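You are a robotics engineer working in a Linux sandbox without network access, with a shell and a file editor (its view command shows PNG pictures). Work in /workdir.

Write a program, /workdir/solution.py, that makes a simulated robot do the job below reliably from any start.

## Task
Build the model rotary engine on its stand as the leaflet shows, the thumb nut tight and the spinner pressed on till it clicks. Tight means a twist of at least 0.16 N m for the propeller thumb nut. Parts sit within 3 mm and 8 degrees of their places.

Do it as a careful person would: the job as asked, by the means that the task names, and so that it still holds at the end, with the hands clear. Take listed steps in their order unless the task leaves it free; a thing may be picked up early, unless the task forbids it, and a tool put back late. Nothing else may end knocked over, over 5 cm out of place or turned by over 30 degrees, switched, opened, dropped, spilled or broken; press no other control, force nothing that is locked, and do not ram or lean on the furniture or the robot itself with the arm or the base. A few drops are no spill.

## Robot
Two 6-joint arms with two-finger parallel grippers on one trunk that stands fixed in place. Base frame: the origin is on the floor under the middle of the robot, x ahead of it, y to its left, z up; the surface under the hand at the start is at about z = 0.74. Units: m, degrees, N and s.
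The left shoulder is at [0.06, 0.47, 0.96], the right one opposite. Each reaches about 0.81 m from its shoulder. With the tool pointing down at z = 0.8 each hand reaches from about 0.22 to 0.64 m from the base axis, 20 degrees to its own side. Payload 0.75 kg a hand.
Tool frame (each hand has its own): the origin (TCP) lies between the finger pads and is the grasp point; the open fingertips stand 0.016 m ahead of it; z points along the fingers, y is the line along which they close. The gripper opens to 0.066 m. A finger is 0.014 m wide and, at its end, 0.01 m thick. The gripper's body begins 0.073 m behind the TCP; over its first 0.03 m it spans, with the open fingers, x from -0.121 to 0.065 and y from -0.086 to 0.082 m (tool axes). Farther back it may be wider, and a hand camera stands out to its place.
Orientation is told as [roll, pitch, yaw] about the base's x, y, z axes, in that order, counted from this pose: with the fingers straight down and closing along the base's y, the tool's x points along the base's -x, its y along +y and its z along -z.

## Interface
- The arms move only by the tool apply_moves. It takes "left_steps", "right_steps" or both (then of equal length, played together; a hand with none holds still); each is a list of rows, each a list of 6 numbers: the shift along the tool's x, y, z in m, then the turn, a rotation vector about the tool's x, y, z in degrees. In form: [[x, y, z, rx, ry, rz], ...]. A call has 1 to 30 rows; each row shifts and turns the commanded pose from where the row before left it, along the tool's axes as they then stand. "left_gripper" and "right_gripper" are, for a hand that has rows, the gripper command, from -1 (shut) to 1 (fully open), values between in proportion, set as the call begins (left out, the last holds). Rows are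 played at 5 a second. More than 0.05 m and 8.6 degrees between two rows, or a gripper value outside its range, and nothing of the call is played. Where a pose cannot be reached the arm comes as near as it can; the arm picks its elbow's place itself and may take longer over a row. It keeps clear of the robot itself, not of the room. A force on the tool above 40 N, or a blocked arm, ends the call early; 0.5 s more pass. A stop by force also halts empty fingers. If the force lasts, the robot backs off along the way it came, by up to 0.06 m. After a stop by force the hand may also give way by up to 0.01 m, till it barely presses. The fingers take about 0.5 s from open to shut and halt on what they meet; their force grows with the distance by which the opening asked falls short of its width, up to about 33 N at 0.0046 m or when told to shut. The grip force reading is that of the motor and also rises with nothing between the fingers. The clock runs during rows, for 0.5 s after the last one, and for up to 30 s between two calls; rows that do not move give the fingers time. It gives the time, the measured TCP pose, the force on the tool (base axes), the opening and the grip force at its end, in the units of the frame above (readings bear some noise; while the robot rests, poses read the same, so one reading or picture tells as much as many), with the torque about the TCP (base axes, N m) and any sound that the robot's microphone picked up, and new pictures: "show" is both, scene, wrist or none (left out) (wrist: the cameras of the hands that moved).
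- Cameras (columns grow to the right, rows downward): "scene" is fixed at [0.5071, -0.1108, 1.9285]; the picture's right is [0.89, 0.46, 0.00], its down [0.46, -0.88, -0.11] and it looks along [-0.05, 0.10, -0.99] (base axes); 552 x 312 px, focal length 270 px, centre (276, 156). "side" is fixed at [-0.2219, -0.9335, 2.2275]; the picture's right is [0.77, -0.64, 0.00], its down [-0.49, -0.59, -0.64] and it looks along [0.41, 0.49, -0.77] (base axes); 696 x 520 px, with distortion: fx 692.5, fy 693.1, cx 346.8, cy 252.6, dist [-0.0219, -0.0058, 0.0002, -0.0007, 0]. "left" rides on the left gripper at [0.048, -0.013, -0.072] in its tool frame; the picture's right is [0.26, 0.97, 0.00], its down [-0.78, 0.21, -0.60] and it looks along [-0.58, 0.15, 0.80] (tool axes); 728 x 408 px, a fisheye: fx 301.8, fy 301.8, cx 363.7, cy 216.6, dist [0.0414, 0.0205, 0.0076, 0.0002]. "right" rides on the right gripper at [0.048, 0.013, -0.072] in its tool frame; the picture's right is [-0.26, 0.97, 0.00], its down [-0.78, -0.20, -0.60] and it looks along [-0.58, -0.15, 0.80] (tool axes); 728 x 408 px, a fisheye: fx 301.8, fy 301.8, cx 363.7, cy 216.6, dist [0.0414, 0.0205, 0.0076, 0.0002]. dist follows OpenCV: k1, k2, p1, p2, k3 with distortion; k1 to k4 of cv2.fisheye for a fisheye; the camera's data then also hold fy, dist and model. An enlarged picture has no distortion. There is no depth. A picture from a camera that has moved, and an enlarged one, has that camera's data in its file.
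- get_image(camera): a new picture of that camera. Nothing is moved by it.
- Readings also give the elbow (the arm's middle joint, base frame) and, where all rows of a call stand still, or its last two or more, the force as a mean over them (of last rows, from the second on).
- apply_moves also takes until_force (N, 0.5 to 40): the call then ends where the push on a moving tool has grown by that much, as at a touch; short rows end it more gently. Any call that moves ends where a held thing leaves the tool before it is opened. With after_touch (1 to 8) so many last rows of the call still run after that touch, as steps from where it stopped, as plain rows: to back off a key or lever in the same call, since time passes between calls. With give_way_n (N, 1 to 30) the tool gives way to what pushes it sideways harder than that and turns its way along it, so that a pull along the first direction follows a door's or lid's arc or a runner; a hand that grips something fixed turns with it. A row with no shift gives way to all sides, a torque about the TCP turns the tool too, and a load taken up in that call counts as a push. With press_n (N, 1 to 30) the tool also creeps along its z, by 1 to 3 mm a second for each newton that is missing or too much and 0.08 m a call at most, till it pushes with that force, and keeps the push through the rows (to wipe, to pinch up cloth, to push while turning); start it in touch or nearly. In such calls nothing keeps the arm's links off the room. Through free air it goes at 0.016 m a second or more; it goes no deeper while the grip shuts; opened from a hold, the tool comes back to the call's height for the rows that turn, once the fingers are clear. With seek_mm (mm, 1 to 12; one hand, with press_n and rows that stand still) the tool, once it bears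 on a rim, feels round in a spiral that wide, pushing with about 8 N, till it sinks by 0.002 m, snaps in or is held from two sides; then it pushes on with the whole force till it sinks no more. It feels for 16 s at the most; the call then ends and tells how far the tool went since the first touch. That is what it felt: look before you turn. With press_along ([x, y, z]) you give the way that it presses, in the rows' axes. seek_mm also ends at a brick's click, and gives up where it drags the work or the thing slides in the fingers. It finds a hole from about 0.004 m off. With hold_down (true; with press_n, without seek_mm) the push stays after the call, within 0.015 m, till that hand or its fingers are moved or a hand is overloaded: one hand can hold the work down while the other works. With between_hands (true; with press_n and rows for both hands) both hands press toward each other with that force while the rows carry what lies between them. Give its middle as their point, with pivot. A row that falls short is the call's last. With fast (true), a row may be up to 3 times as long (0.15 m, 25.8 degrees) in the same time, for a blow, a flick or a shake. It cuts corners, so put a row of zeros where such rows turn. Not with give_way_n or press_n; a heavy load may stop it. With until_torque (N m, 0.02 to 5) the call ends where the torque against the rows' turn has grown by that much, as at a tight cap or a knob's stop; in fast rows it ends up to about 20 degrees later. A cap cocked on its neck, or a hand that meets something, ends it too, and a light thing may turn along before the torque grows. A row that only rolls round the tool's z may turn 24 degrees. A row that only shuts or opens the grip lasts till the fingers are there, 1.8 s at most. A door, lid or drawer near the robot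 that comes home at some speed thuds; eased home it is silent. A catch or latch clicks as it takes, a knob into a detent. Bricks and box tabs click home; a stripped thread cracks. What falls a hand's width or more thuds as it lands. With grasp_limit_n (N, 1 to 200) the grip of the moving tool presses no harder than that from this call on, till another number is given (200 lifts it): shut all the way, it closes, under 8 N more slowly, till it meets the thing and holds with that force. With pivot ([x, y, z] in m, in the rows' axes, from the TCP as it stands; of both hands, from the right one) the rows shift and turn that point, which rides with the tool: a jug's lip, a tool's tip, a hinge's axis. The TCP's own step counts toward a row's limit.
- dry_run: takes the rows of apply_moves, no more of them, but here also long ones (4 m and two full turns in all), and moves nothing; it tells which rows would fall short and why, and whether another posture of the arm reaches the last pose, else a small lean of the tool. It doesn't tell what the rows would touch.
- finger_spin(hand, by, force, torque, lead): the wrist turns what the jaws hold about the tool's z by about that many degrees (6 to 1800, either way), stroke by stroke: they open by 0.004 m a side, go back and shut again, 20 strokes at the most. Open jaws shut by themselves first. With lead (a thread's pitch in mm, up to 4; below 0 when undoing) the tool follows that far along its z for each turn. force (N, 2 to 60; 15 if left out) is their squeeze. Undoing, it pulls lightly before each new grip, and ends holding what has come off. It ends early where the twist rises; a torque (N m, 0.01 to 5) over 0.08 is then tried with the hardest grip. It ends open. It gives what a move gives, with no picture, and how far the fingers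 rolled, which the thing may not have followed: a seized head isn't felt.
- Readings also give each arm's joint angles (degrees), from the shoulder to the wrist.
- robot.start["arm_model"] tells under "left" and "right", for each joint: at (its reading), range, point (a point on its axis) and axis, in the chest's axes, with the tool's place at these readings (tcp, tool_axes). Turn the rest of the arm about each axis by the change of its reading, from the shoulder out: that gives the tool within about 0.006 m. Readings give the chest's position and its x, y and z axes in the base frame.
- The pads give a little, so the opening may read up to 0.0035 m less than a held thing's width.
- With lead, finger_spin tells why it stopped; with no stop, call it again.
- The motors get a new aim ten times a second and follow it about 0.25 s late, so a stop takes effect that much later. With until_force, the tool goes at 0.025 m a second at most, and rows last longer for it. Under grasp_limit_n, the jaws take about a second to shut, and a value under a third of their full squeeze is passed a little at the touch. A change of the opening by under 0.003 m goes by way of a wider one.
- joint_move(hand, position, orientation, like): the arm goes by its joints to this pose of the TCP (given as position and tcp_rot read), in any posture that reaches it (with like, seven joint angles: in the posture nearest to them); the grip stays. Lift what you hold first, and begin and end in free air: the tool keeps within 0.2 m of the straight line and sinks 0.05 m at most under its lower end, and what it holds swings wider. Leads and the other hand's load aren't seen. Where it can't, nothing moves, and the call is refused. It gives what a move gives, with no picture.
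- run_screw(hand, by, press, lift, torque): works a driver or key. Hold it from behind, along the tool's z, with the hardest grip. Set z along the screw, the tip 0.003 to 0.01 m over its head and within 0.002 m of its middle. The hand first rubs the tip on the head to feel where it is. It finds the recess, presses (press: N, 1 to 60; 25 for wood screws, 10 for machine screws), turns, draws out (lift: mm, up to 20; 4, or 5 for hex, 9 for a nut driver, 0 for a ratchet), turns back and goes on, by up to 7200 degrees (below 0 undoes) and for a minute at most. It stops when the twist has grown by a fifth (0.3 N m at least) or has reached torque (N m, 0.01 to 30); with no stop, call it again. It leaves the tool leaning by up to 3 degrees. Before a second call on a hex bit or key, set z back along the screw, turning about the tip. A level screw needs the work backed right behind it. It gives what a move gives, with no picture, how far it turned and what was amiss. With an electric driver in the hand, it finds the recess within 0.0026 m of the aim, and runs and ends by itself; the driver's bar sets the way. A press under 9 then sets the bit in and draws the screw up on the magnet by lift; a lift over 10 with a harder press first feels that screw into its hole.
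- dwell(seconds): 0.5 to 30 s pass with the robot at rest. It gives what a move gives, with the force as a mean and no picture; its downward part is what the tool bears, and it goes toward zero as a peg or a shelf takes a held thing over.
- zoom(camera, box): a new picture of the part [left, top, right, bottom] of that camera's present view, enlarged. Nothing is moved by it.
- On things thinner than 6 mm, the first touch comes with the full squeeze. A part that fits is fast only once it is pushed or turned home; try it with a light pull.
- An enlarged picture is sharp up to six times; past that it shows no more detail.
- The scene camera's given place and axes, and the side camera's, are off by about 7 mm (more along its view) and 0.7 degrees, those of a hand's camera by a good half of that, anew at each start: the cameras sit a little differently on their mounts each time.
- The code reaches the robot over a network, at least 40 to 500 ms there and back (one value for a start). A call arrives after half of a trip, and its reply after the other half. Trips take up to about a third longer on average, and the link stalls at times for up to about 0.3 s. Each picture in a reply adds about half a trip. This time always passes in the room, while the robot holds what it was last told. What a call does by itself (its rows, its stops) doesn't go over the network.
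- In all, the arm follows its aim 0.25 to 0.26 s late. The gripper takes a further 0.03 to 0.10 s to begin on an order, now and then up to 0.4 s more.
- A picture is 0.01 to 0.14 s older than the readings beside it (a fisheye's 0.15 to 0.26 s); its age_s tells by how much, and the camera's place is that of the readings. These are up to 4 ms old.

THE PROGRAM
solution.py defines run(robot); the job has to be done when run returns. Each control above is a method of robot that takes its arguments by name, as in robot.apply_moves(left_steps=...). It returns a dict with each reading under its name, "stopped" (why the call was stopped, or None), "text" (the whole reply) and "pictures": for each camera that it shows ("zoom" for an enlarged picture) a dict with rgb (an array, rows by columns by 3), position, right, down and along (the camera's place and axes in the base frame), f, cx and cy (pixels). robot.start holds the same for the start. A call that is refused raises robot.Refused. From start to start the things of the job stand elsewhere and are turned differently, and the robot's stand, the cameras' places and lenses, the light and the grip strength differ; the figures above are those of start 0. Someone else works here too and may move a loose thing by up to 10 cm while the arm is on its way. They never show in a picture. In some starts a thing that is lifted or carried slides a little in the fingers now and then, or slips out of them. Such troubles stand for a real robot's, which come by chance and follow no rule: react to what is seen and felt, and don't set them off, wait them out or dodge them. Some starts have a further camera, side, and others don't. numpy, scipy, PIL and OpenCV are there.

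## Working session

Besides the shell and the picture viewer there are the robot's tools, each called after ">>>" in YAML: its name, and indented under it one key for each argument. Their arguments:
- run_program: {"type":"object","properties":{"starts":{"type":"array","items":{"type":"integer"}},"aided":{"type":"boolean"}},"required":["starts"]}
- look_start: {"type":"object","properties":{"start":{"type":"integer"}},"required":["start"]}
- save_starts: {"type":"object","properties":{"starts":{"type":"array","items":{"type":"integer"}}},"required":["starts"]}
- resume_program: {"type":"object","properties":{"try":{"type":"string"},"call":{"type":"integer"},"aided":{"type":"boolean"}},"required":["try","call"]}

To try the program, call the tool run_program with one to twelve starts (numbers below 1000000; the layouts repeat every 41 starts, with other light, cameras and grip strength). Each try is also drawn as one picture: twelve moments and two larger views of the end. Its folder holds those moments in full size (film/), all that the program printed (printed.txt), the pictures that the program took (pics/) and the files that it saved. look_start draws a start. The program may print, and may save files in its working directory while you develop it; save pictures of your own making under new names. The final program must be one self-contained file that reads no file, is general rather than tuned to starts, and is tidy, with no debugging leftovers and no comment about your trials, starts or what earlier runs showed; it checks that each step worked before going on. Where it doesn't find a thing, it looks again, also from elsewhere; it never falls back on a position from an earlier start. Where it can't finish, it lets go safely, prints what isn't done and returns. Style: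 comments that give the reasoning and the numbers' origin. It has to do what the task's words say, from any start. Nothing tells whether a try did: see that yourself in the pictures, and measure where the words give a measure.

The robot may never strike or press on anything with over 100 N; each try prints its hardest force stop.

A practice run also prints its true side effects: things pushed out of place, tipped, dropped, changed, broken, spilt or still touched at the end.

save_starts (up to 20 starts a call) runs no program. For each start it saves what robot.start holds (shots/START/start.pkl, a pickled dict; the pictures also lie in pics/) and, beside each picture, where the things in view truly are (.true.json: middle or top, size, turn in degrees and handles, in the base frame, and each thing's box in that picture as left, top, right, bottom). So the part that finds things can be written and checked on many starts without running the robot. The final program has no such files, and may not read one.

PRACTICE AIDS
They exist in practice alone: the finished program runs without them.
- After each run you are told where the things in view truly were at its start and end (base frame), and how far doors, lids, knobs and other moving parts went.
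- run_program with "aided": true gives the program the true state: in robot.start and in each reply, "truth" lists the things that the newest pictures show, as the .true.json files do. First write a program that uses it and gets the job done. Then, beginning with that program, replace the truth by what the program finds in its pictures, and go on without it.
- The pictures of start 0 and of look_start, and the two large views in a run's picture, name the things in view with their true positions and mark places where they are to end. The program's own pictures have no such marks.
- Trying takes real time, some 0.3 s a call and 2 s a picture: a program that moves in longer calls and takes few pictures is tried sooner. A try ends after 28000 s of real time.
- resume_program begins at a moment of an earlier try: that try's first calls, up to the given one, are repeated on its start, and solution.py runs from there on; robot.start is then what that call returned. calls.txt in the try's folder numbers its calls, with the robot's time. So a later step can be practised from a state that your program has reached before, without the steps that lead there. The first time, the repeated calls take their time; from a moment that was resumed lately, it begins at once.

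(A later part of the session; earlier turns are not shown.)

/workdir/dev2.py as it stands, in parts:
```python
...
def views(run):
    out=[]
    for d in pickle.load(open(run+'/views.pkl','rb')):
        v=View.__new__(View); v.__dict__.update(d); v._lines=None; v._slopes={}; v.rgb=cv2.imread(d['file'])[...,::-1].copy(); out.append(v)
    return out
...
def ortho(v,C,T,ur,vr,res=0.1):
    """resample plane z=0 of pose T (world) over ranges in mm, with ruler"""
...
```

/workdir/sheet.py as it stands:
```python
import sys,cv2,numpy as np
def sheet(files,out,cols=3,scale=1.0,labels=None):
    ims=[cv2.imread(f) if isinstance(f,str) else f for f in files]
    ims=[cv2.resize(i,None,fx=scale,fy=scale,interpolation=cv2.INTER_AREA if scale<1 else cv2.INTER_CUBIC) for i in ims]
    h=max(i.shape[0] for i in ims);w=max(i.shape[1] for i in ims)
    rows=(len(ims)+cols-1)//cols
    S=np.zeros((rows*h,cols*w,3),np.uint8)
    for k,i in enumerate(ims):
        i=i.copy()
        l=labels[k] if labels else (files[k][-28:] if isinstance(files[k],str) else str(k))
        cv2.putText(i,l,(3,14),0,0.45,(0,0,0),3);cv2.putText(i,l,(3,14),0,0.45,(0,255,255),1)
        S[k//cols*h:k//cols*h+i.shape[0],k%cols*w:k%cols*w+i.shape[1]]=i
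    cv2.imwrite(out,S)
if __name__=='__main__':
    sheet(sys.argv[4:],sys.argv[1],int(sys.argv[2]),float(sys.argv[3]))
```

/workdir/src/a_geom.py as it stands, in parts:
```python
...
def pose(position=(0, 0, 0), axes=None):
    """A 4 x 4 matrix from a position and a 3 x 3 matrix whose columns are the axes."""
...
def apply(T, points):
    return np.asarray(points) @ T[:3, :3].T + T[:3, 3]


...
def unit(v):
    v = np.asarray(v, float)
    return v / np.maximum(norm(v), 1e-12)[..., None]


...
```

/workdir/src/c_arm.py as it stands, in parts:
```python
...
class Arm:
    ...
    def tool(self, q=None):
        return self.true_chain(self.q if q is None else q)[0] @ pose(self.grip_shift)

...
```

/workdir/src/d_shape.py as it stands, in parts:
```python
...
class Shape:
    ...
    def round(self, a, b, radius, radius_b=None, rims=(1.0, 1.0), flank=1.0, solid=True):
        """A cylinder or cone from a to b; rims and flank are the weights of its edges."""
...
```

```bash
cd /workdir; cat dev2.py solution.py dimfit.py; cat m2.py
```

```text
import sys,os,pickle; sys.path.insert(0,'/workdir/src')
from d_shape import *
np.set_printoptions(precision=2,suppress=True,linewidth=200)
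def down(p,yaw=0,pitch=0,roll=0): return pose(p,turn(Z*yaw*DEG)@turn(-Y*pitch*DEG)@turn(X*roll*DEG)@HAND_DOWN)
LOG=[]
def keep(v,tag,**k):
    f='im%03d.jpg'%len(LOG); cv2.imwrite(f,v.rgb[...,::-1],[1,98,cv2.IMWRITE_JPEG_SAMPLING_FACTOR,cv2.IMWRITE_JPEG_SAMPLING_FACTOR_444])
    d={a:b for a,b in v.__dict__.items() if a!='rgb' and not a.startswith('_')}; d.update(k,tag=tag,file=os.path.abspath(f)); LOG.append(d); pickle.dump(LOG,open('views.pkl','wb'))
def views(run):
    out=[]
    for d in pickle.load(open(run+'/views.pkl','rb')):
        v=View.__new__(View); v.__dict__.update(d); v._lines=None; v._slopes={}; v.rgb=cv2.imread(d['file'])[...,::-1].copy(); out.append(v)
    return out
def ball(p,r): return np.array(p)+r*np.r_[np.eye(3),-np.eye(3)]
def go(a,T,**k):
    path=a.line(T)
    if path is None: print('unreachable',T[:3,3]); return None
    r=a.follow(path,**k)
    if r['stopped']: print('STOP',r['stopped'])
    return r
def travel(a,T,z=0.22,**k):
    H=a.tool()
    if H[2,3]<z-0.02: go(a,shifted(H,Z*(z-H[2,3])))
    if T[2,3]<z-0.02: go(a,shifted(T,Z*(z-T[2,3])))
    return go(a,T,**k)
def calibrate(a,spots):
    obs=[]
    for p,yaw,pitch,roll in spots:
        go(a,down(p,yaw,pitch,roll),still=3)
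        v=a.zoom([215,0,470,260]); C=fit_grid(v,v.pose)
        if C is None: print('no grid'); continue
        H=grid_terms(v,C,0.5)[0]/0.3**2
        a.sightings.append((v.q,C,np.linalg.inv(H)+np.diag(np.r_[[0.2*MM]*3,[0.04*DEG]*3]**2))); a.refit(False)
    miss=np.array([gap(a.camera(q),C)[:2] for q,C,_ in a.sightings]); ph=np.angle(np.exp(2j*np.pi*miss/GRID).sum(0))/2/np.pi*GRID
    print('phase',ph/MM,wrap(miss-ph,GRID).T/MM)
    a.sightings=[(q,shifted(C,np.r_[ph+wrap(m-ph,GRID)-m,0]),S) for (q,C,S),m in zip(a.sightings,miss)]; a.refit(); a.refit()
    print('errors',a.errors/a.SPREAD); print(np.array([gap(a.camera(q),C)/np.r_[[MM]*3,[DEG]*3] for q,C,_ in a.sightings]))

import json
def view_png(f):
    p=json.load(open(f[:-4]+'.json')); p['rgb']=cv2.imread(f)[...,::-1].copy(); return View(p)
def ortho(v,C,T,ur,vr,res=0.1):
    """resample plane z=0 of pose T (world) over ranges in mm, with ruler"""
    u=np.arange(ur[0],ur[1],res); w=np.arange(vr[1],vr[0],-res); G=np.stack(np.meshgrid(u,w),-1)
    P=np.concatenate([G*MM,np.zeros(G.shape[:2]+(1,))],-1); px=v.project(apply(inv(C)@T,P)).astype(np.float32)
    o=cv2.remap(v.rgb,px,None,cv2.INTER_CUBIC)[...,::-1].copy(); st=5 if ur[1]-ur[0]<90 else 10
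    for a in range(int(np.ceil(ur[0]/st)*st),int(ur[1]),st):
        x=int((a-ur[0])/res); cv2.putText(o,str(a),(x-6,o.shape[0]-4),0,0.35,(0,255,255),1)
        for b in range(int(np.ceil(vr[0]/st)*st),int(vr[1]),st):
            y=int((vr[1]-b)/res); cv2.drawMarker(o,(x,y),(255,0,255),0,3); cv2.putText(o,str(b),(1,y+4),0,0.35,(0,255,255),1)
    return o
def on_plane(v,C,px,z=0):
    d=v.rays(px)@C[:3,:3].T; return C[:3,3]+d*((z-C[2,3])/d[...,2])[...,None]
def overlay(v,items,cover=None,im=None):
    im=v.rgb[...,::-1].copy() if im is None else im
    for k,(sh,T) in enumerate(items):
        e=seen_edges(v,sh,T,cover)
        if not len(e[0]): continue
        px,n=edge_pixels(v,T,*e[:2]); off,st=edges_near(v,px,n,4); ok=(st/(1+(off/2)**2)**2).max(1)>0.35
        for p,o in zip(px,ok): cv2.circle(im,tuple(np.int32(np.round(p*16))),20,[(255,255,0),(255,0,255),(0,255,255)][k%3] if o else (0,0,255),-1,cv2.LINE_AA,4)
    return im
import sys; sys.path.insert(0,'/workdir')
from dev2 import *
def run(robot):
    pickle.dump(robot.start,open('start.pkl','wb'))
    mat=pose([0.0053,0.0015,0.749]); L,R=Arm(robot,'left',mat),Arm(robot,'right',mat)
    S=np.array([0.5053,0.0206,0]); side=robot.start['pictures']['side']; Cs=np.load('/workdir/side3.npy')
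    def side_zoom(p,r,tag,**k):
        px=to_pixels(side,apply(inv(Cs),ball(p,r))); v=View(robot.zoom(camera='side',box=[int(x) for x in [*np.maximum(px.min(0),0),*np.minimum(px.max(0),[696,520])]])['pictures']['zoom']); v.pose=Cs; keep(v,tag,**k)
    def refresh(a): a._heard(robot.dwell(seconds=0.5))
    go(L,down([0.3,0.4,0.25]))
    for a,sg in((R,-1),(L,1)):
        calibrate(a,[([0.42,sg*0.26,0.15],-sg*40,0,0),([0.5,sg*0.3,0.12],-sg*40+100,10,0),([0.42,sg*0.22,0.16],-sg*40-100,0,0),([0.36,sg*0.33,0.10],0,-10,15),([0.5,sg*0.22,0.2],-sg*40,25,-10),([0.38,sg*0.12,0.16],-sg*40,10,10)])
        go(a,down([0.40,sg*0.22,0.15],-sg*40))
        for o in (66,50,35,20,8,0,66):
            a.play([],opening=o*MM,still=5)
            v=a.zoom_on(apply(a.tool(),[[x,y*(o/2+8)*MM,z] for x in(-0.01,0.01) for y in(-1,1) for z in(-0.012,0.02)])); keep(v,'fingers',side=a.side,opening=a.opening,asked=o,tool=a.tool())
        go(a,down([0.3,sg*0.4,0.25]))
    pickle.dump({a.side:(a.errors,a.sightings) for a in(L,R)},open('cal.pkl','wb'))
    side_zoom([0.298,0.036,0.007],0.135,'prop'); side_zoom([0.298,0.036,0.007],0.04,'prop'); side_zoom([0.298,-0.04,0.007],0.065,'prop')
    for p,tag in (([0.415,-0.386,0.005],'boss'),([0.42,-0.33,0.01],'washer'),([0.5,-0.26,0.008],'nut'),([0.295,-0.18,0.012],'spinner'),([0.6,0.15,0.006],'ring')): side_zoom(p,0.045,tag)
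    side_zoom(S+Z*0.12,0.045,'tips')
    # silhouettes of the left hand seen by the side camera
    P=np.array([0.40,0.24,0.10]); side_zoom(P+Z*0.07,0.17,'empty')
    for yaw,pitch,roll in [(y,0,0) for y in (-150,-120,-90,-60,-30,0,30,60,90)]+[(-100,30,0),(-10,0,-35),(80,-30,0),(-10,0,30),(-100,-25,0),(80,25,0)]:
        if go(L,down(P,yaw,pitch,roll),still=3) is None: continue
        refresh(L); side_zoom(P+Z*0.07,0.17,'hull',tool=L.tool(),q=L.q); 
        if pitch==0 and roll==0 or yaw==-10: side_zoom(P+Z*0.02,0.06,'hullf',tool=L.tool(),q=L.q)
    # propeller from above
    for yaw,pitch,p in ((-60,0,[0.32,0.0,0.14]),):
        go(L,down(p,yaw,pitch),still=3); keep(L.zoom_on(ball([0.298,0.036,0],0.13)),'prop')
    # is the stand or its hub loose?
    side_zoom(S+Z*0.07,0.1,'before')
    d=unit(S-L.shoulder*[1,1,0]); yaw=np.degrees(np.arctan2(d[1],d[0]))
    T=down(S-d*0.085+Z*0.018,yaw,25); travel(L,T,opening=0,still=2); print(L.tool()[:3,3]*1000,T[:3,3]*1000)
    for i in range(1,6):
        r=L.play([L.solve(shifted(T,d*0.004*i))+L.PLAY*np.sign(L.solve(shifted(T,d*0.004))-L.solve(T))],until_force=35); print((L.tool()[:3,3]-T[:3,3])@d*1000,r['left_wrist_force'],r['stopped'])
    side_zoom(S+Z*0.07,0.1,'pushed')
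    go(L,T); go(L,shifted(T,Z*0.15)); side_zoom(S+Z*0.07,0.1,'after')
    print(r['text'])
from dev2 import *
from sheet import sheet
def dimfit(build,dims,obs,free,reach=(16,10,6,4,3,3),out='v/a.png',zfree=False,scale=0.8,cols=3):
    """obs: list of [view, C(world), T(world)]"""
    dims=dict(dims); names=list(free); nd=len(names); k=4 if zfree else 3
    for R in reach:
        sh=build(dims); alt=[build(dict(dims,**{n:dims[n]+0.001})) for n in names]
        rows=[]
        for o in obs:
            v,C,T=o; Tc=inv(C)@T; eye=inv(Tc)[:3,3]; P,t,w=sh.outline(eye)
            keep=np.nonzero(v.inside(v.project(apply(Tc,P)),3))[0]; keep=keep[~sh.hides(P[keep],eye)]
            px,n=edge_pixels(v,Tc,P[keep],t[keep]); off,st=edges_near(v,px,n,R)
            Jd=np.zeros((len(keep),nd))
            for j,a in enumerate(alt):
                Q=a.outline(eye)[0]
                if len(Q)==len(P): Jd[:,j]=np.clip(np.sum((v.project(apply(Tc,Q[keep]))-px)*n,1)/0.001,-60,60)
            Jp=np.array([np.sum((v.project(apply(inv(C)@nudged(T,np.eye(6)[i]*1e-6),P[keep]))-px)*n,1)/1e-6*s for i,s in ((0,MM),(1,MM),(5,DEG),(2,MM))[:k]]).T
            rows.append((Jd,Jp,off,st*w[keep,None]))
        J=np.zeros((sum(len(r[0]) for r in rows),nd+k*len(obs))); i=0
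        for m,r in enumerate(rows): J[i:i+len(r[0]),:nd]=r[0]; J[i:i+len(r[0]),nd+k*m:nd+k*m+k]=r[1]; i+=len(r[0])
        off=np.concatenate([r[2] for r in rows]); st=np.concatenate([r[3] for r in rows]); x=np.zeros(J.shape[1])
        for wd in np.array([0.6,0.5,0.4,0.3,0.3])*R:
            miss=(J@x)[:,None]-off; vo=st/(1+(miss/wd)**2)**2; b=vo.argmax(1); ii=np.arange(len(b)); w=vo[ii,b]/wd**2
            H=(J.T*w)@J+np.eye(len(x))*(2.0 if R>5 else 0.5); x=np.linalg.solve(H,(J.T*w)@off[ii,b])
        for j,n in enumerate(names): dims[n]+=x[j]
        for m,o in enumerate(obs):
            d=x[nd+k*m:nd+k*m+k]; o[2]=nudged(o[2],np.r_[d[0]*MM,d[1]*MM,d[3]*MM if zfree else 0,0,0,d[2]*DEG])
    sd=np.sqrt(np.diag(np.linalg.inv(H)))
    print(' '.join('%s=%.2f(%.2f)'%(n,dims[n],s) for n,s in zip(names,sd)),'fit %.2f'%(vo[ii,b].mean()))
    sh=build(dims); ims=[overlay(v,[(sh,inv(C)@T)]) for v,C,T in obs]
    if out: sheet(ims,out,cols,scale)
    return dims,ims
def start_pose(v,C,px,z,yaw=0): p=on_plane(v,C,px,z*MM); return pose([p[0],p[1],0],turn(Z*yaw))
def best_yaw(sh,v,C,T,period=120,n=40,reach=2*MM):
    res=[]
    for a in np.arange(n)*period/n*DEG:
        Tc=inv(C)@T@spun(Z*a); F,H,s=fit_shape(v,sh,Tc,spread_of([3*MM,3*MM,0.01*MM],[1e-4,1e-4,5*DEG],C[:3,:3].T),reach); res.append((s,C@F))
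    s,T=max(res,key=lambda r:r[0]); return pose([T[0,3],T[1,3],T[2,3]],turn(Z*heading(T)))
from dimfit import *
SV={k:view_png('runs/003_start3/pics/%03d_zoom.png'%k) for k in (1,7,8,9,10,11,12)}; Cs=np.load('side3.npy'); V=views('runs/006_start3')
def W(i):
    C=fit_grid(V[i],V[i].pose,0.08); 
    if C is None: print('no grid',i); C=V[i].pose
    return V[i],C
def holes(s,d,z):
    s.circle([0,0,z],d['bore'])
    for k in range(3): s.circle(d['pr']*radial(k*120*DEG)+[0,0,z],d['hr'])
def case(d):
    s=Shape(); out=[]
    for k in range(9):
        R=turn(Z*k*40*DEG); a=d['flat']; half=a*np.tan(20*DEG)
        pts=np.array([[a,-half],[a,-d['nw']],[d['fo'],-d['nw']],[d['fo'],-d['fw']],[d['back'],-d['fw']],[d['back'],d['fw']],[d['fo'],d['fw']],[d['fo'],d['nw']],[a,d['nw']],[a,half]])
        s.lines(np.c_[pts,np.full(10,d['h'])]@R.T,spacing=1.01)
        s.lines(np.array([[a,-half,0],[a,half,0]])@R.T,weight=0.5)
        s.lines(np.array([[a,-d['nw'],d['h']],[a,-d['nw'],d['floor']],[a,d['nw'],d['floor']],[a,d['nw'],d['h']]])@R.T,weight=0.7,spacing=1.37)
    ring=d['flat']/np.cos(20*DEG)*radial((np.arange(9)*40+20)*DEG); s.solid(np.r_[ring,ring+[0,0,d['h']]])
    holes(s,d,d['h']); return s
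dc=dict(flat=32.9,nw=4.35,fo=28.8,fw=7.2,back=24.5,h=20,floor=3,bore=4.4,pr=14,hr=2.4)
obs=[]
for (v,C),px in (((SV[8],Cs),(344,210)),(W(0),(168/.45,185/.45)),(W(1),((480-328)/.45,192/.45))):
    obs.append([v,C,best_yaw(case(dc),v,C,start_pose(v,C,px,20))])
_,i1=dimfit(case,dc,obs,dc,reach=(6,4,3,3),out=None)
def cover(d):
    s=Shape(); s.round([0,0,0],[0,0,d['h']],d['R'],rims=(0.3,1)); holes(s,d,d['h'])
    for k in range(9): s.circle(d['br']*radial((k*40+d['ba'])*DEG)+[0,0,d['h']+d['bh']],d['bs'],weight=0.5)
    return s
dv=dict(h=10,R=33,bore=4.4,pr=14,hr=2.4,br=29,ba=20,bh=1.2,bs=1.7); obs=[]
for (v,C),px in (((SV[9],Cs),(360,260)),(W(2),((827-656)/.45,176/.45)),(W(3),((1181-984)/.45,170/.45))):
    obs.append([v,C,best_yaw(cover(dv),v,C,start_pose(v,C,px,10))])
_,i2=dimfit(cover,dv,obs,dv,out=None)
def stand(d):
    s=Shape(); s.round([0,0,0],[0,0,d['h']],d['R'],rims=(0.5,1)); s.round([0,0,d['h']],[0,0,d['H']],d['r'])
    s.round([0,0,d['H']],[0,0,d['top']-2],d['sr'],rims=(0.5,0)); s.round([0,0,d['top']-2],[0,0,d['top']],d['sr'],d['tr'],rims=(0,1)); s.circle([0,0,d['thr']],d['sr'])
    for k in range(3):
        p=d['pr']*radial(k*120*DEG); s.round(p+[0,0,d['H']],p+[0,0,d['rt']-2.5],d['rr'],rims=(0.5,0)); s.round(p+[0,0,d['rt']-2.5],p+[0,0,d['rt']],d['rr'],d['rtr'],rims=(0,1))
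    return s
ds=dict(h=14,R=62,H=24,r=23,top=150,sr=4,tr=2.9,thr=120,pr=14,rt=90,rr=2,rtr=1.0)
v=SV[7]; T=start_pose(v,Cs,(352,353),14)
for h,H in ((14,24),):
    ax=lambda px:(lambda d:Cs[2,3]+d[2]*norm((T[:3,3]-Cs[:3,3])[:2])/norm(d[:2]))(v.rays(px)@Cs[:3,:3].T)/MM
    print('heights',ax((352,325)),ax((344,44)),ax((346,121)))
    ds['H'],ds['top'],ds['thr']=ax((352,325)),ax((344,44)),ax((346,121))
    ds['rt']=ax((349,181)); print(ds)
obs=[[v,Cs,best_yaw(stand(ds),v,Cs,T)]]
ds,i3=dimfit(stand,ds,obs,ds,out=None); print(obs[0][2][:3,3]/MM,heading(obs[0][2])/DEG)
sheet(i1[:2]+i2[1:2]+i3,'v/a.png',2,0.9)
```

```bash
cd /workdir; cat sheet.py; cat runs/007_start3/printed.txt | head -80; cat > t2.py <<'E'
from dev2 import *
from sheet import sheet
V=views('runs/007_start3')
for i,v in enumerate(V): print(i,v.tag,getattr(v,'side',''),getattr(v,'opening',''),v.size,round(v.f))
sheet([v.rgb[...,::-1] for v in V if v.tag in('before','pushed','after')],'v/a.png',3,0.8)
sheet([v.rgb[...,::-1] for v in V if v.tag in('fingers',)][:7],'v/b.png',4,0.55)
E
python3 t2.py
```

```text
import sys,cv2,numpy as np
def sheet(files,out,cols=3,scale=1.0,labels=None):
    ims=[cv2.imread(f) if isinstance(f,str) else f for f in files]
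    ims=[cv2.resize(i,None,fx=scale,fy=scale,interpolation=cv2.INTER_AREA if scale<1 else cv2.INTER_CUBIC) for i in ims]
    h=max(i.shape[0] for i in ims);w=max(i.shape[1] for i in ims)
    rows=(len(ims)+cols-1)//cols
    S=np.zeros((rows*h,cols*w,3),np.uint8)
    for k,i in enumerate(ims):
        i=i.copy()
        l=labels[k] if labels else (files[k][-28:] if isinstance(files[k],str) else str(k))
        cv2.putText(i,l,(3,14),0,0.45,(0,0,0),3);cv2.putText(i,l,(3,14),0,0.45,(0,255,255),1)
        S[k//cols*h:k//cols*h+i.shape[0],k%cols*w:k%cols*w+i.shape[1]]=i
    cv2.imwrite(out,S)
if __name__=='__main__':
    sheet(sys.argv[4:],sys.argv[1],int(sys.argv[2]),float(sys.argv[3]))
phase [-8.83 -3.88] [[-0.23 -1.97  1.81  1.34 -0.17 -0.78]
 [ 0.97 -1.6  -1.45 -0.03  0.97  1.08]]
errors [-0.4  -0.11 -0.13  1.38  0.8  -0.49 -0.64 -0.4  -0.16  0.13  0.62 -0.16 -0.82 -0.14  0.42 -0.25  0.55 -0.11 -0.33 -0.38 -0.16]
[[-0.03  0.1   0.06 -0.01 -0.    0.01]
 [ 0.1   0.08  0.03 -0.02  0.01  0.01]
 [ 0.13 -0.12  0.29  0.01  0.03 -0.01]
 [-0.09 -0.16 -0.09  0.02  0.   -0.  ]
 [ 0.05 -0.02 -0.11 -0.01 -0.    0.01]
 [-0.16  0.11 -0.19  0.02 -0.02 -0.01]]
phase [-3.94 -4.41] [[ 0.41 -0.47 -1.06  0.84  0.3  -0.02]
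 [-0.17  0.91 -0.59  0.06  0.25 -0.44]]
errors [ 0.19  0.13 -0.07 -0.49  1.29 -0.09 -0.33 -0.26 -0.15  0.04 -0.08 -0.08  0.19  0.66 -0.15  0.55  0.75 -0.06 -0.25  0.16 -0.35]
[[-0.05  0.14  0.13 -0.03 -0.03  0.  ]
 [-0.1  -0.05  0.08 -0.01 -0.02 -0.01]
 [-0.1   0.07 -0.11  0.    0.01 -0.01]
 [ 0.13 -0.05  0.07  0.02  0.05  0.02]
 [ 0.1  -0.05 -0.13  0.02  0.01 -0.01]
 [ 0.02 -0.05 -0.05 -0.01 -0.02  0.01]]
MISMATCH [-0.02  2.16  0.95  0.5  -2.54  0.2 ] [43.56 39.68 90.19  2.61 22.58 -1.42] ["left joints allow a turn about the tool's z of: [170.0, -170.0]", 'stops so far: 1, the hardest at 40 N', 'stopped in row 8 (left hand): the force on the tool passed its limit at 40 N (the readings are from after the stop); the commanded pose is now the measured one']
STOP stopped in row 8 (left hand): the force on the tool passed its limit at 40 N (the readings are from after the stop); the commanded pose is now the measured one
[443.69  79.9   27.85] [444.99  80.5   18.  ]
-0.18782737235927383 [-0.8, 2.1, 6.4] stopped in row 1 (left hand): the force on the tool passed its limit at 40 N (the readings are from after the stop); the commanded pose is now the measured one
0.8065400284262314 [-4.5, 4.3, 1.0] None
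6.452347308021251 [-6.0, 6.2, 1.9] None
10.694927639849322 [-6.7, 7.8, 3.1] None
15.188858275984078 [-5.4, 5.7, 1.9] None
clock: 215.2
left_position: [0.4757, 0.0714, 0.7929]
left_tcp_rot: [-1.2, -28.3, -42.7]
left_wrist_force: [-5.4, 5.7, 1.9]
left_torque: [-0.15, -0.11, 0.04]
left_opening: 0.0
left_gripper_force: 0.1
left_joint angles: [43.5, 40.8, 0.0, 86.0, 1.9, 24.9, -1.1]
left_elbow: [0.2352, 0.3062, 1.1483]
right_position: [0.3179, -0.3947, 1.0016]
right_tcp_rot: [-0.9, -2.8, -0.1]
right_wrist_force: [1.1, 0.3, 0.0]
right_torque: [-0.01, 0.01, 0.0]
right_opening: 0.0662
right_gripper_force: 0.1
right_joint angles: [17.5, -17.5, 0.0, 119.6, -1.7, 75.5, 17.9]
right_elbow: [0.0285, -0.4837, 1.2652]
left joints allow a turn about the tool's z of: [170.0, -170.0]
chest position: [-0.0003, -0.0001, 0.9601]
chest axes: [[1.0, 0.0, 0.0], [0.0, 1.0, 0.0], [0.0, 0.0, 1.0]]
stops so far: 2, the hardest at 40 N
0 fingers right 0.0658 [728 728] 593
1 fingers right 0.0501 [728 728] 733
2 fingers right 0.0351 [728 728] 920
3 fingers right 0.0203 [728 728] 1242
4 fingers right 0.0082 [728 728] 1494
5 fingers right 0.0 [728 728] 1571
6 fingers right 0.0662 [728 728] 593
7 fingers left 0.0658 [728 728] 619
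8 fingers left 0.0499 [728 728] 767
9 fingers left 0.0349 [728 728] 970
10 fingers left 0.0202 [728 728] 1302
11 fingers left 0.0079 [728 728] 1553
12 fingers left 0.0 [728 728] 1610
13 fingers left 0.0654 [728 728] 619
14 prop   [696 517] 2770
15 prop   [696 517] 9230
16 prop   [696 517] 5680
17 boss   [696 517] 5955
18 washer   [696 517] 6668
19 nut   [696 517] 7576
20 spinner   [696 517] 7496
21 ring   [696 517] 8965
22 tips   [696 517] 7411
23 empty   [696 517] 1984
24 hull   [696 517] 1984
25 hullf   [696 517] 5972
26 hull   [696 517] 1984
27 hullf   [696 517] 5972
28 hull   [696 517] 1984
29 hullf   [696 517] 5972
30 hull   [696 517] 1984
31 hullf   [696 517] 5972
32 hull   [696 517] 1984
33 hullf   [696 517] 5972
34 hull   [696 517] 1984
35 hullf   [696 517] 5972
36 hull   [696 517] 1984
37 hullf   [696 517] 5972
38 hull   [696 517] 1984
39 hullf   [696 517] 5972
40 hull   [696 517] 1984
41 hullf   [696 517] 5972
42 hull   [696 517] 1984
43 hull   [696 517] 1984
44 hullf   [696 517] 5972
45 hull   [696 517] 1984
46 hull   [696 517] 1984
47 hullf   [696 517] 5972
48 hull   [696 517] 1984
49 hull   [696 517] 1984
50 prop   [728 728] 559
51 before   [696 517] 3519
52 pushed   [696 517] 3519
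53 after   [696 517] 3519
```

View /workdir/v/a.png

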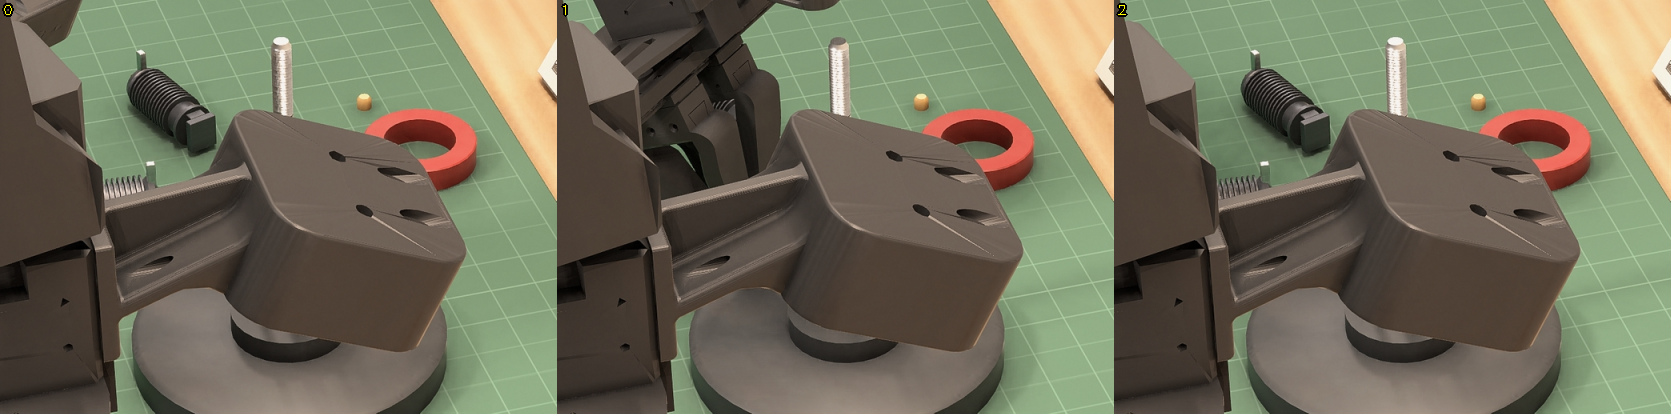

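View /workdir/v/b.png

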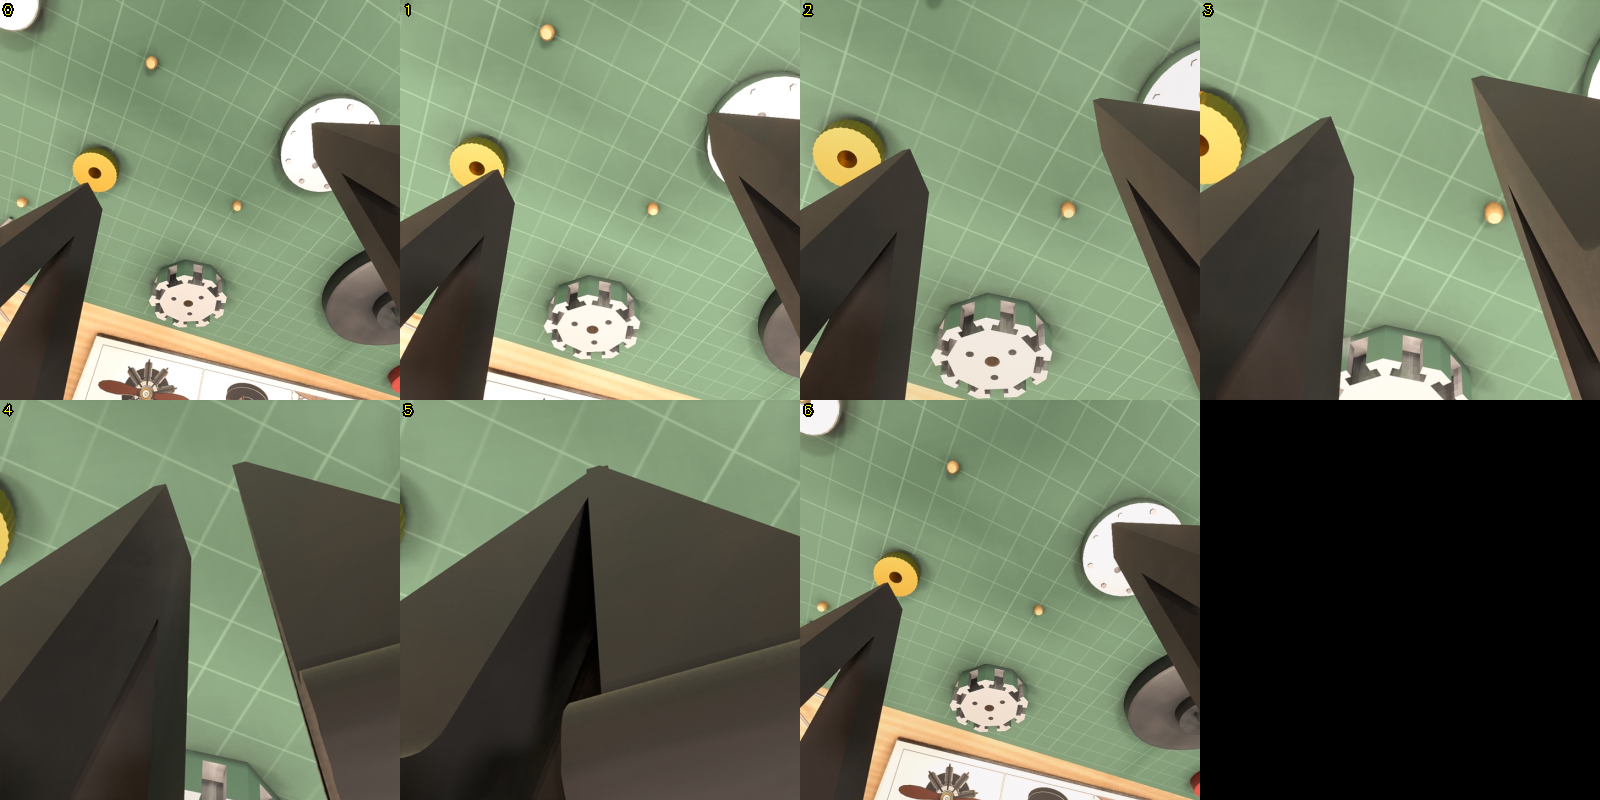

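```bash
cd /workdir; cat > t2.py <<'E'
from dev2 import *
from sheet import sheet
V=views('runs/007_start3')
sheet([V[i].rgb[...,::-1] for i in (24,28,30,32,36,40,42,43,45)],'v/a.png',3,0.8,labels=[str(i) for i in (24,28,30,32,36,40,42,43,45)])
sheet([V[i].rgb[...,::-1] for i in range(14,23)],'v/b.png',3,0.8,labels=[str(i) for i in range(14,23)])
E
python3 t2.py
```

```text
(no output)
```

View /workdir/v/a.png

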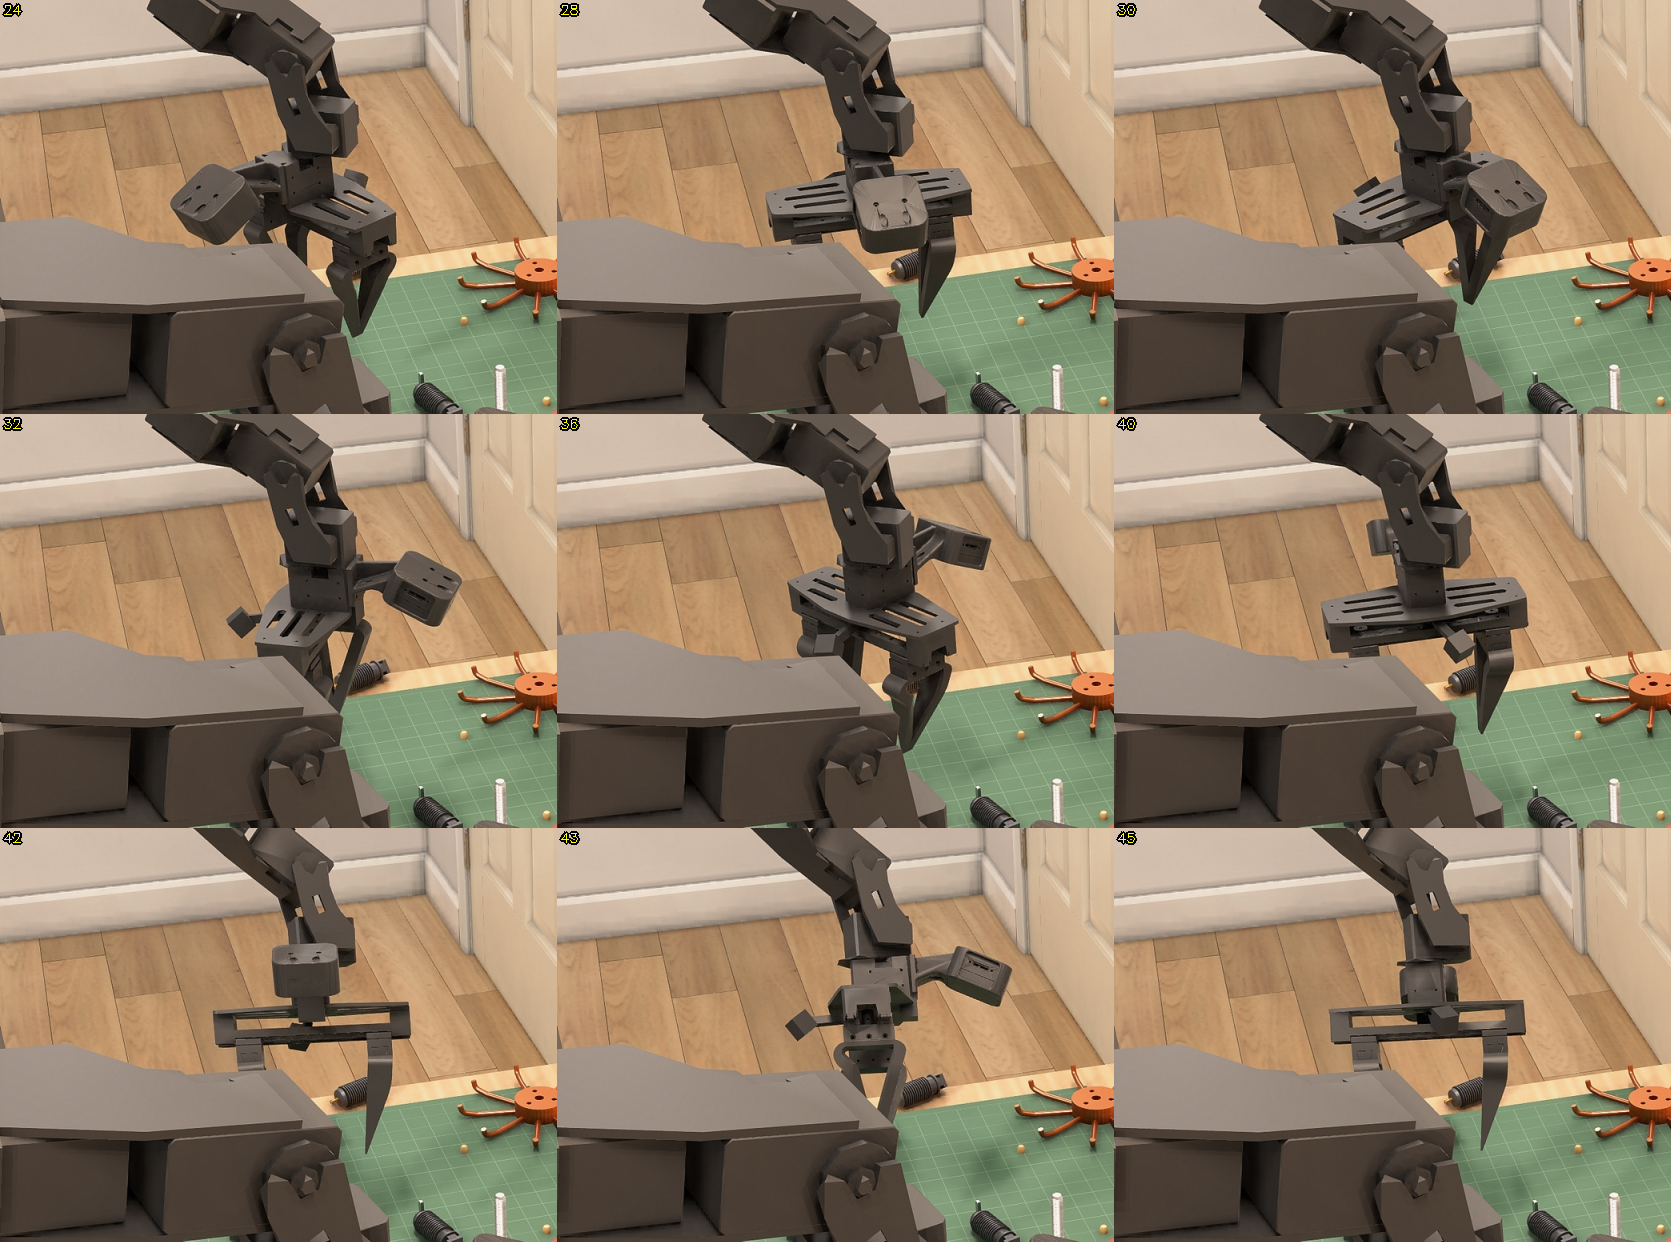

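View /workdir/v/b.png

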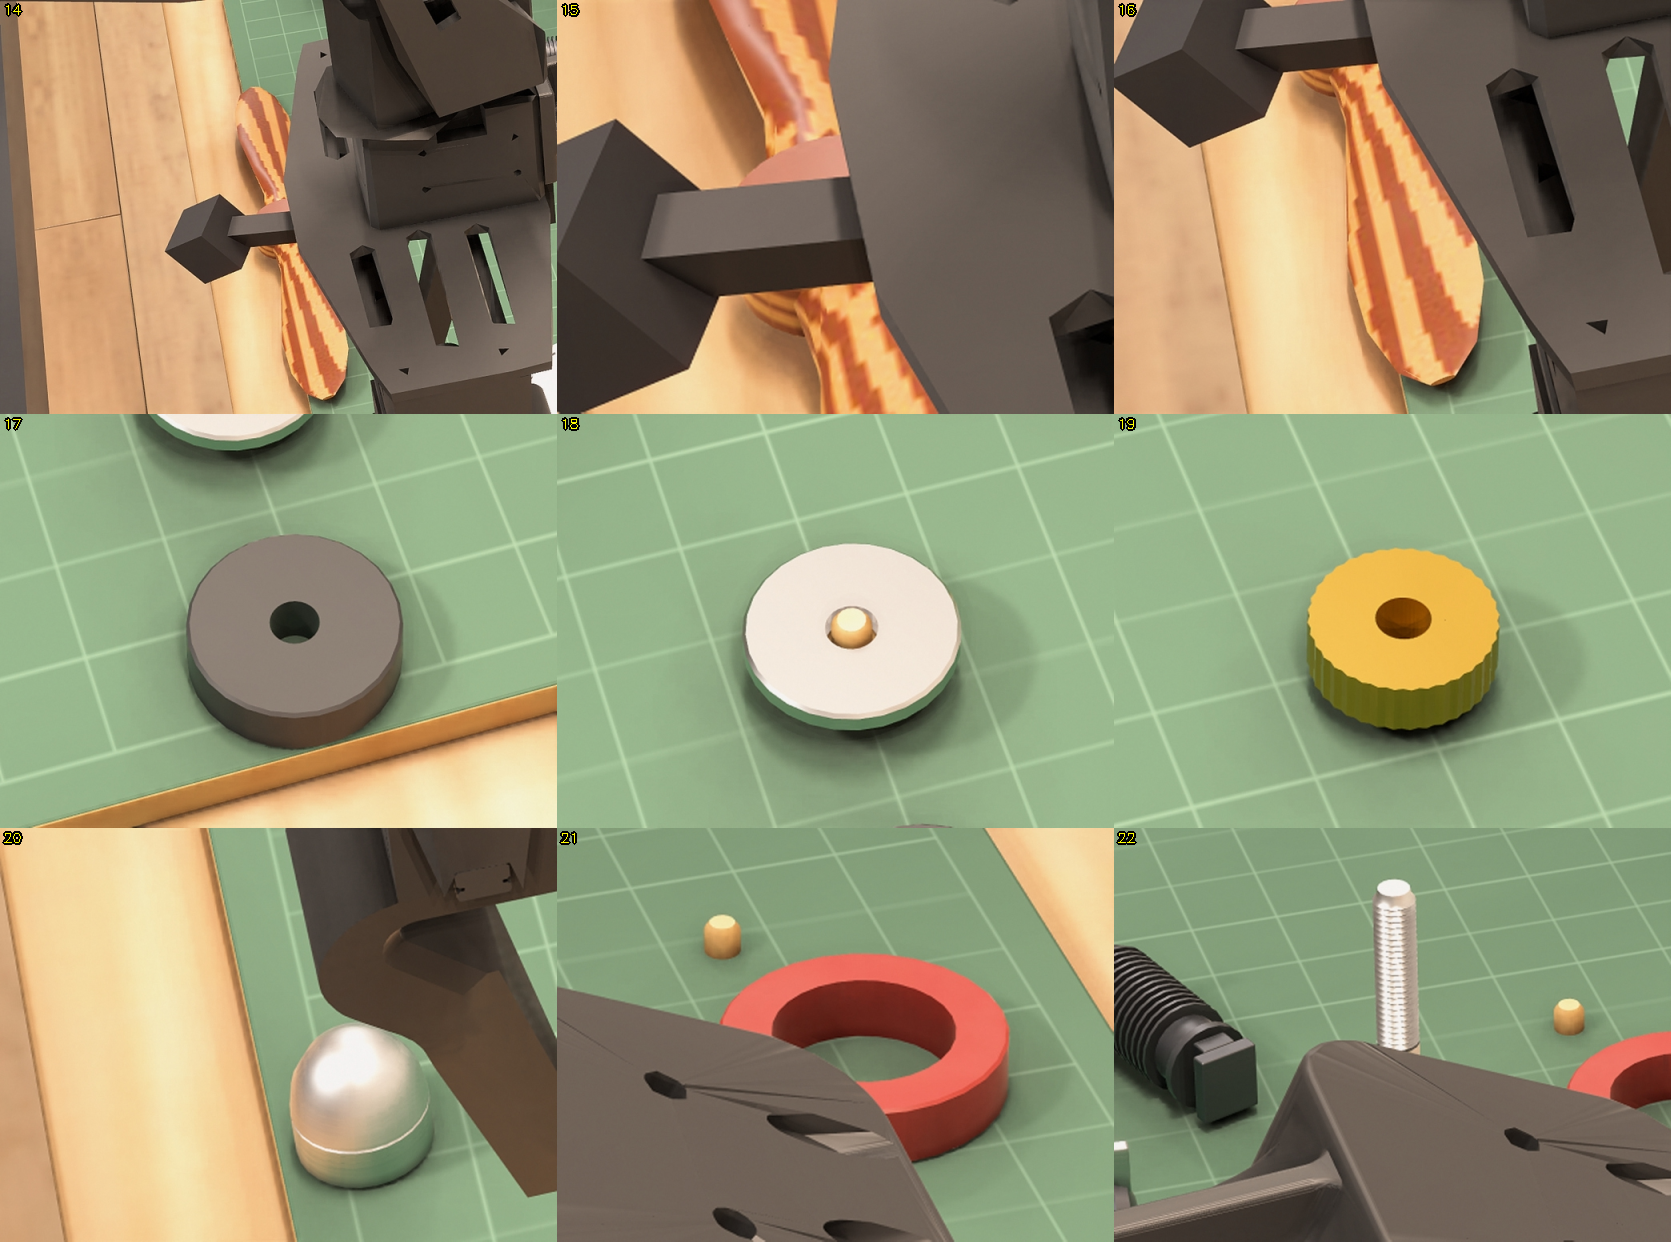

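```bash
cd /workdir; cat > t2.py <<'E'
from dev2 import *
from sheet import sheet
V=views('runs/007_start3')
ims=[]
for i in (42,43,45,44):
    v=V[i]; eye=apply(inv(v.tool),v.pose[:3,3]); print(i,unit(eye))
# tool planes
def plane(v,u,w,off):
    return v.tool@pose(off,np.c_[u,w,np.cross(u,w)])
ims=[ortho(V[45],V[45].pose,plane(V[45],Y,-Z,[0,0,0]),(-100,100),(-30,220),0.27),
     ortho(V[43],V[43].pose,plane(V[43],X,-Z,[0,0,0]),(-130,70),(-30,220),0.27)]
sheet(ims,'v/a.png',2,1)
sheet([V[i].rgb[...,::-1] for i in (25,27,29,39,41,44)],'v/b.png',3,0.8)
E
python3 t2.py
```

```text
42 [-1.    0.04  0.03]
43 [-0.04 -0.99  0.13]
45 [ 1.   -0.05  0.02]
44 [-0.04 -0.99  0.13]
```

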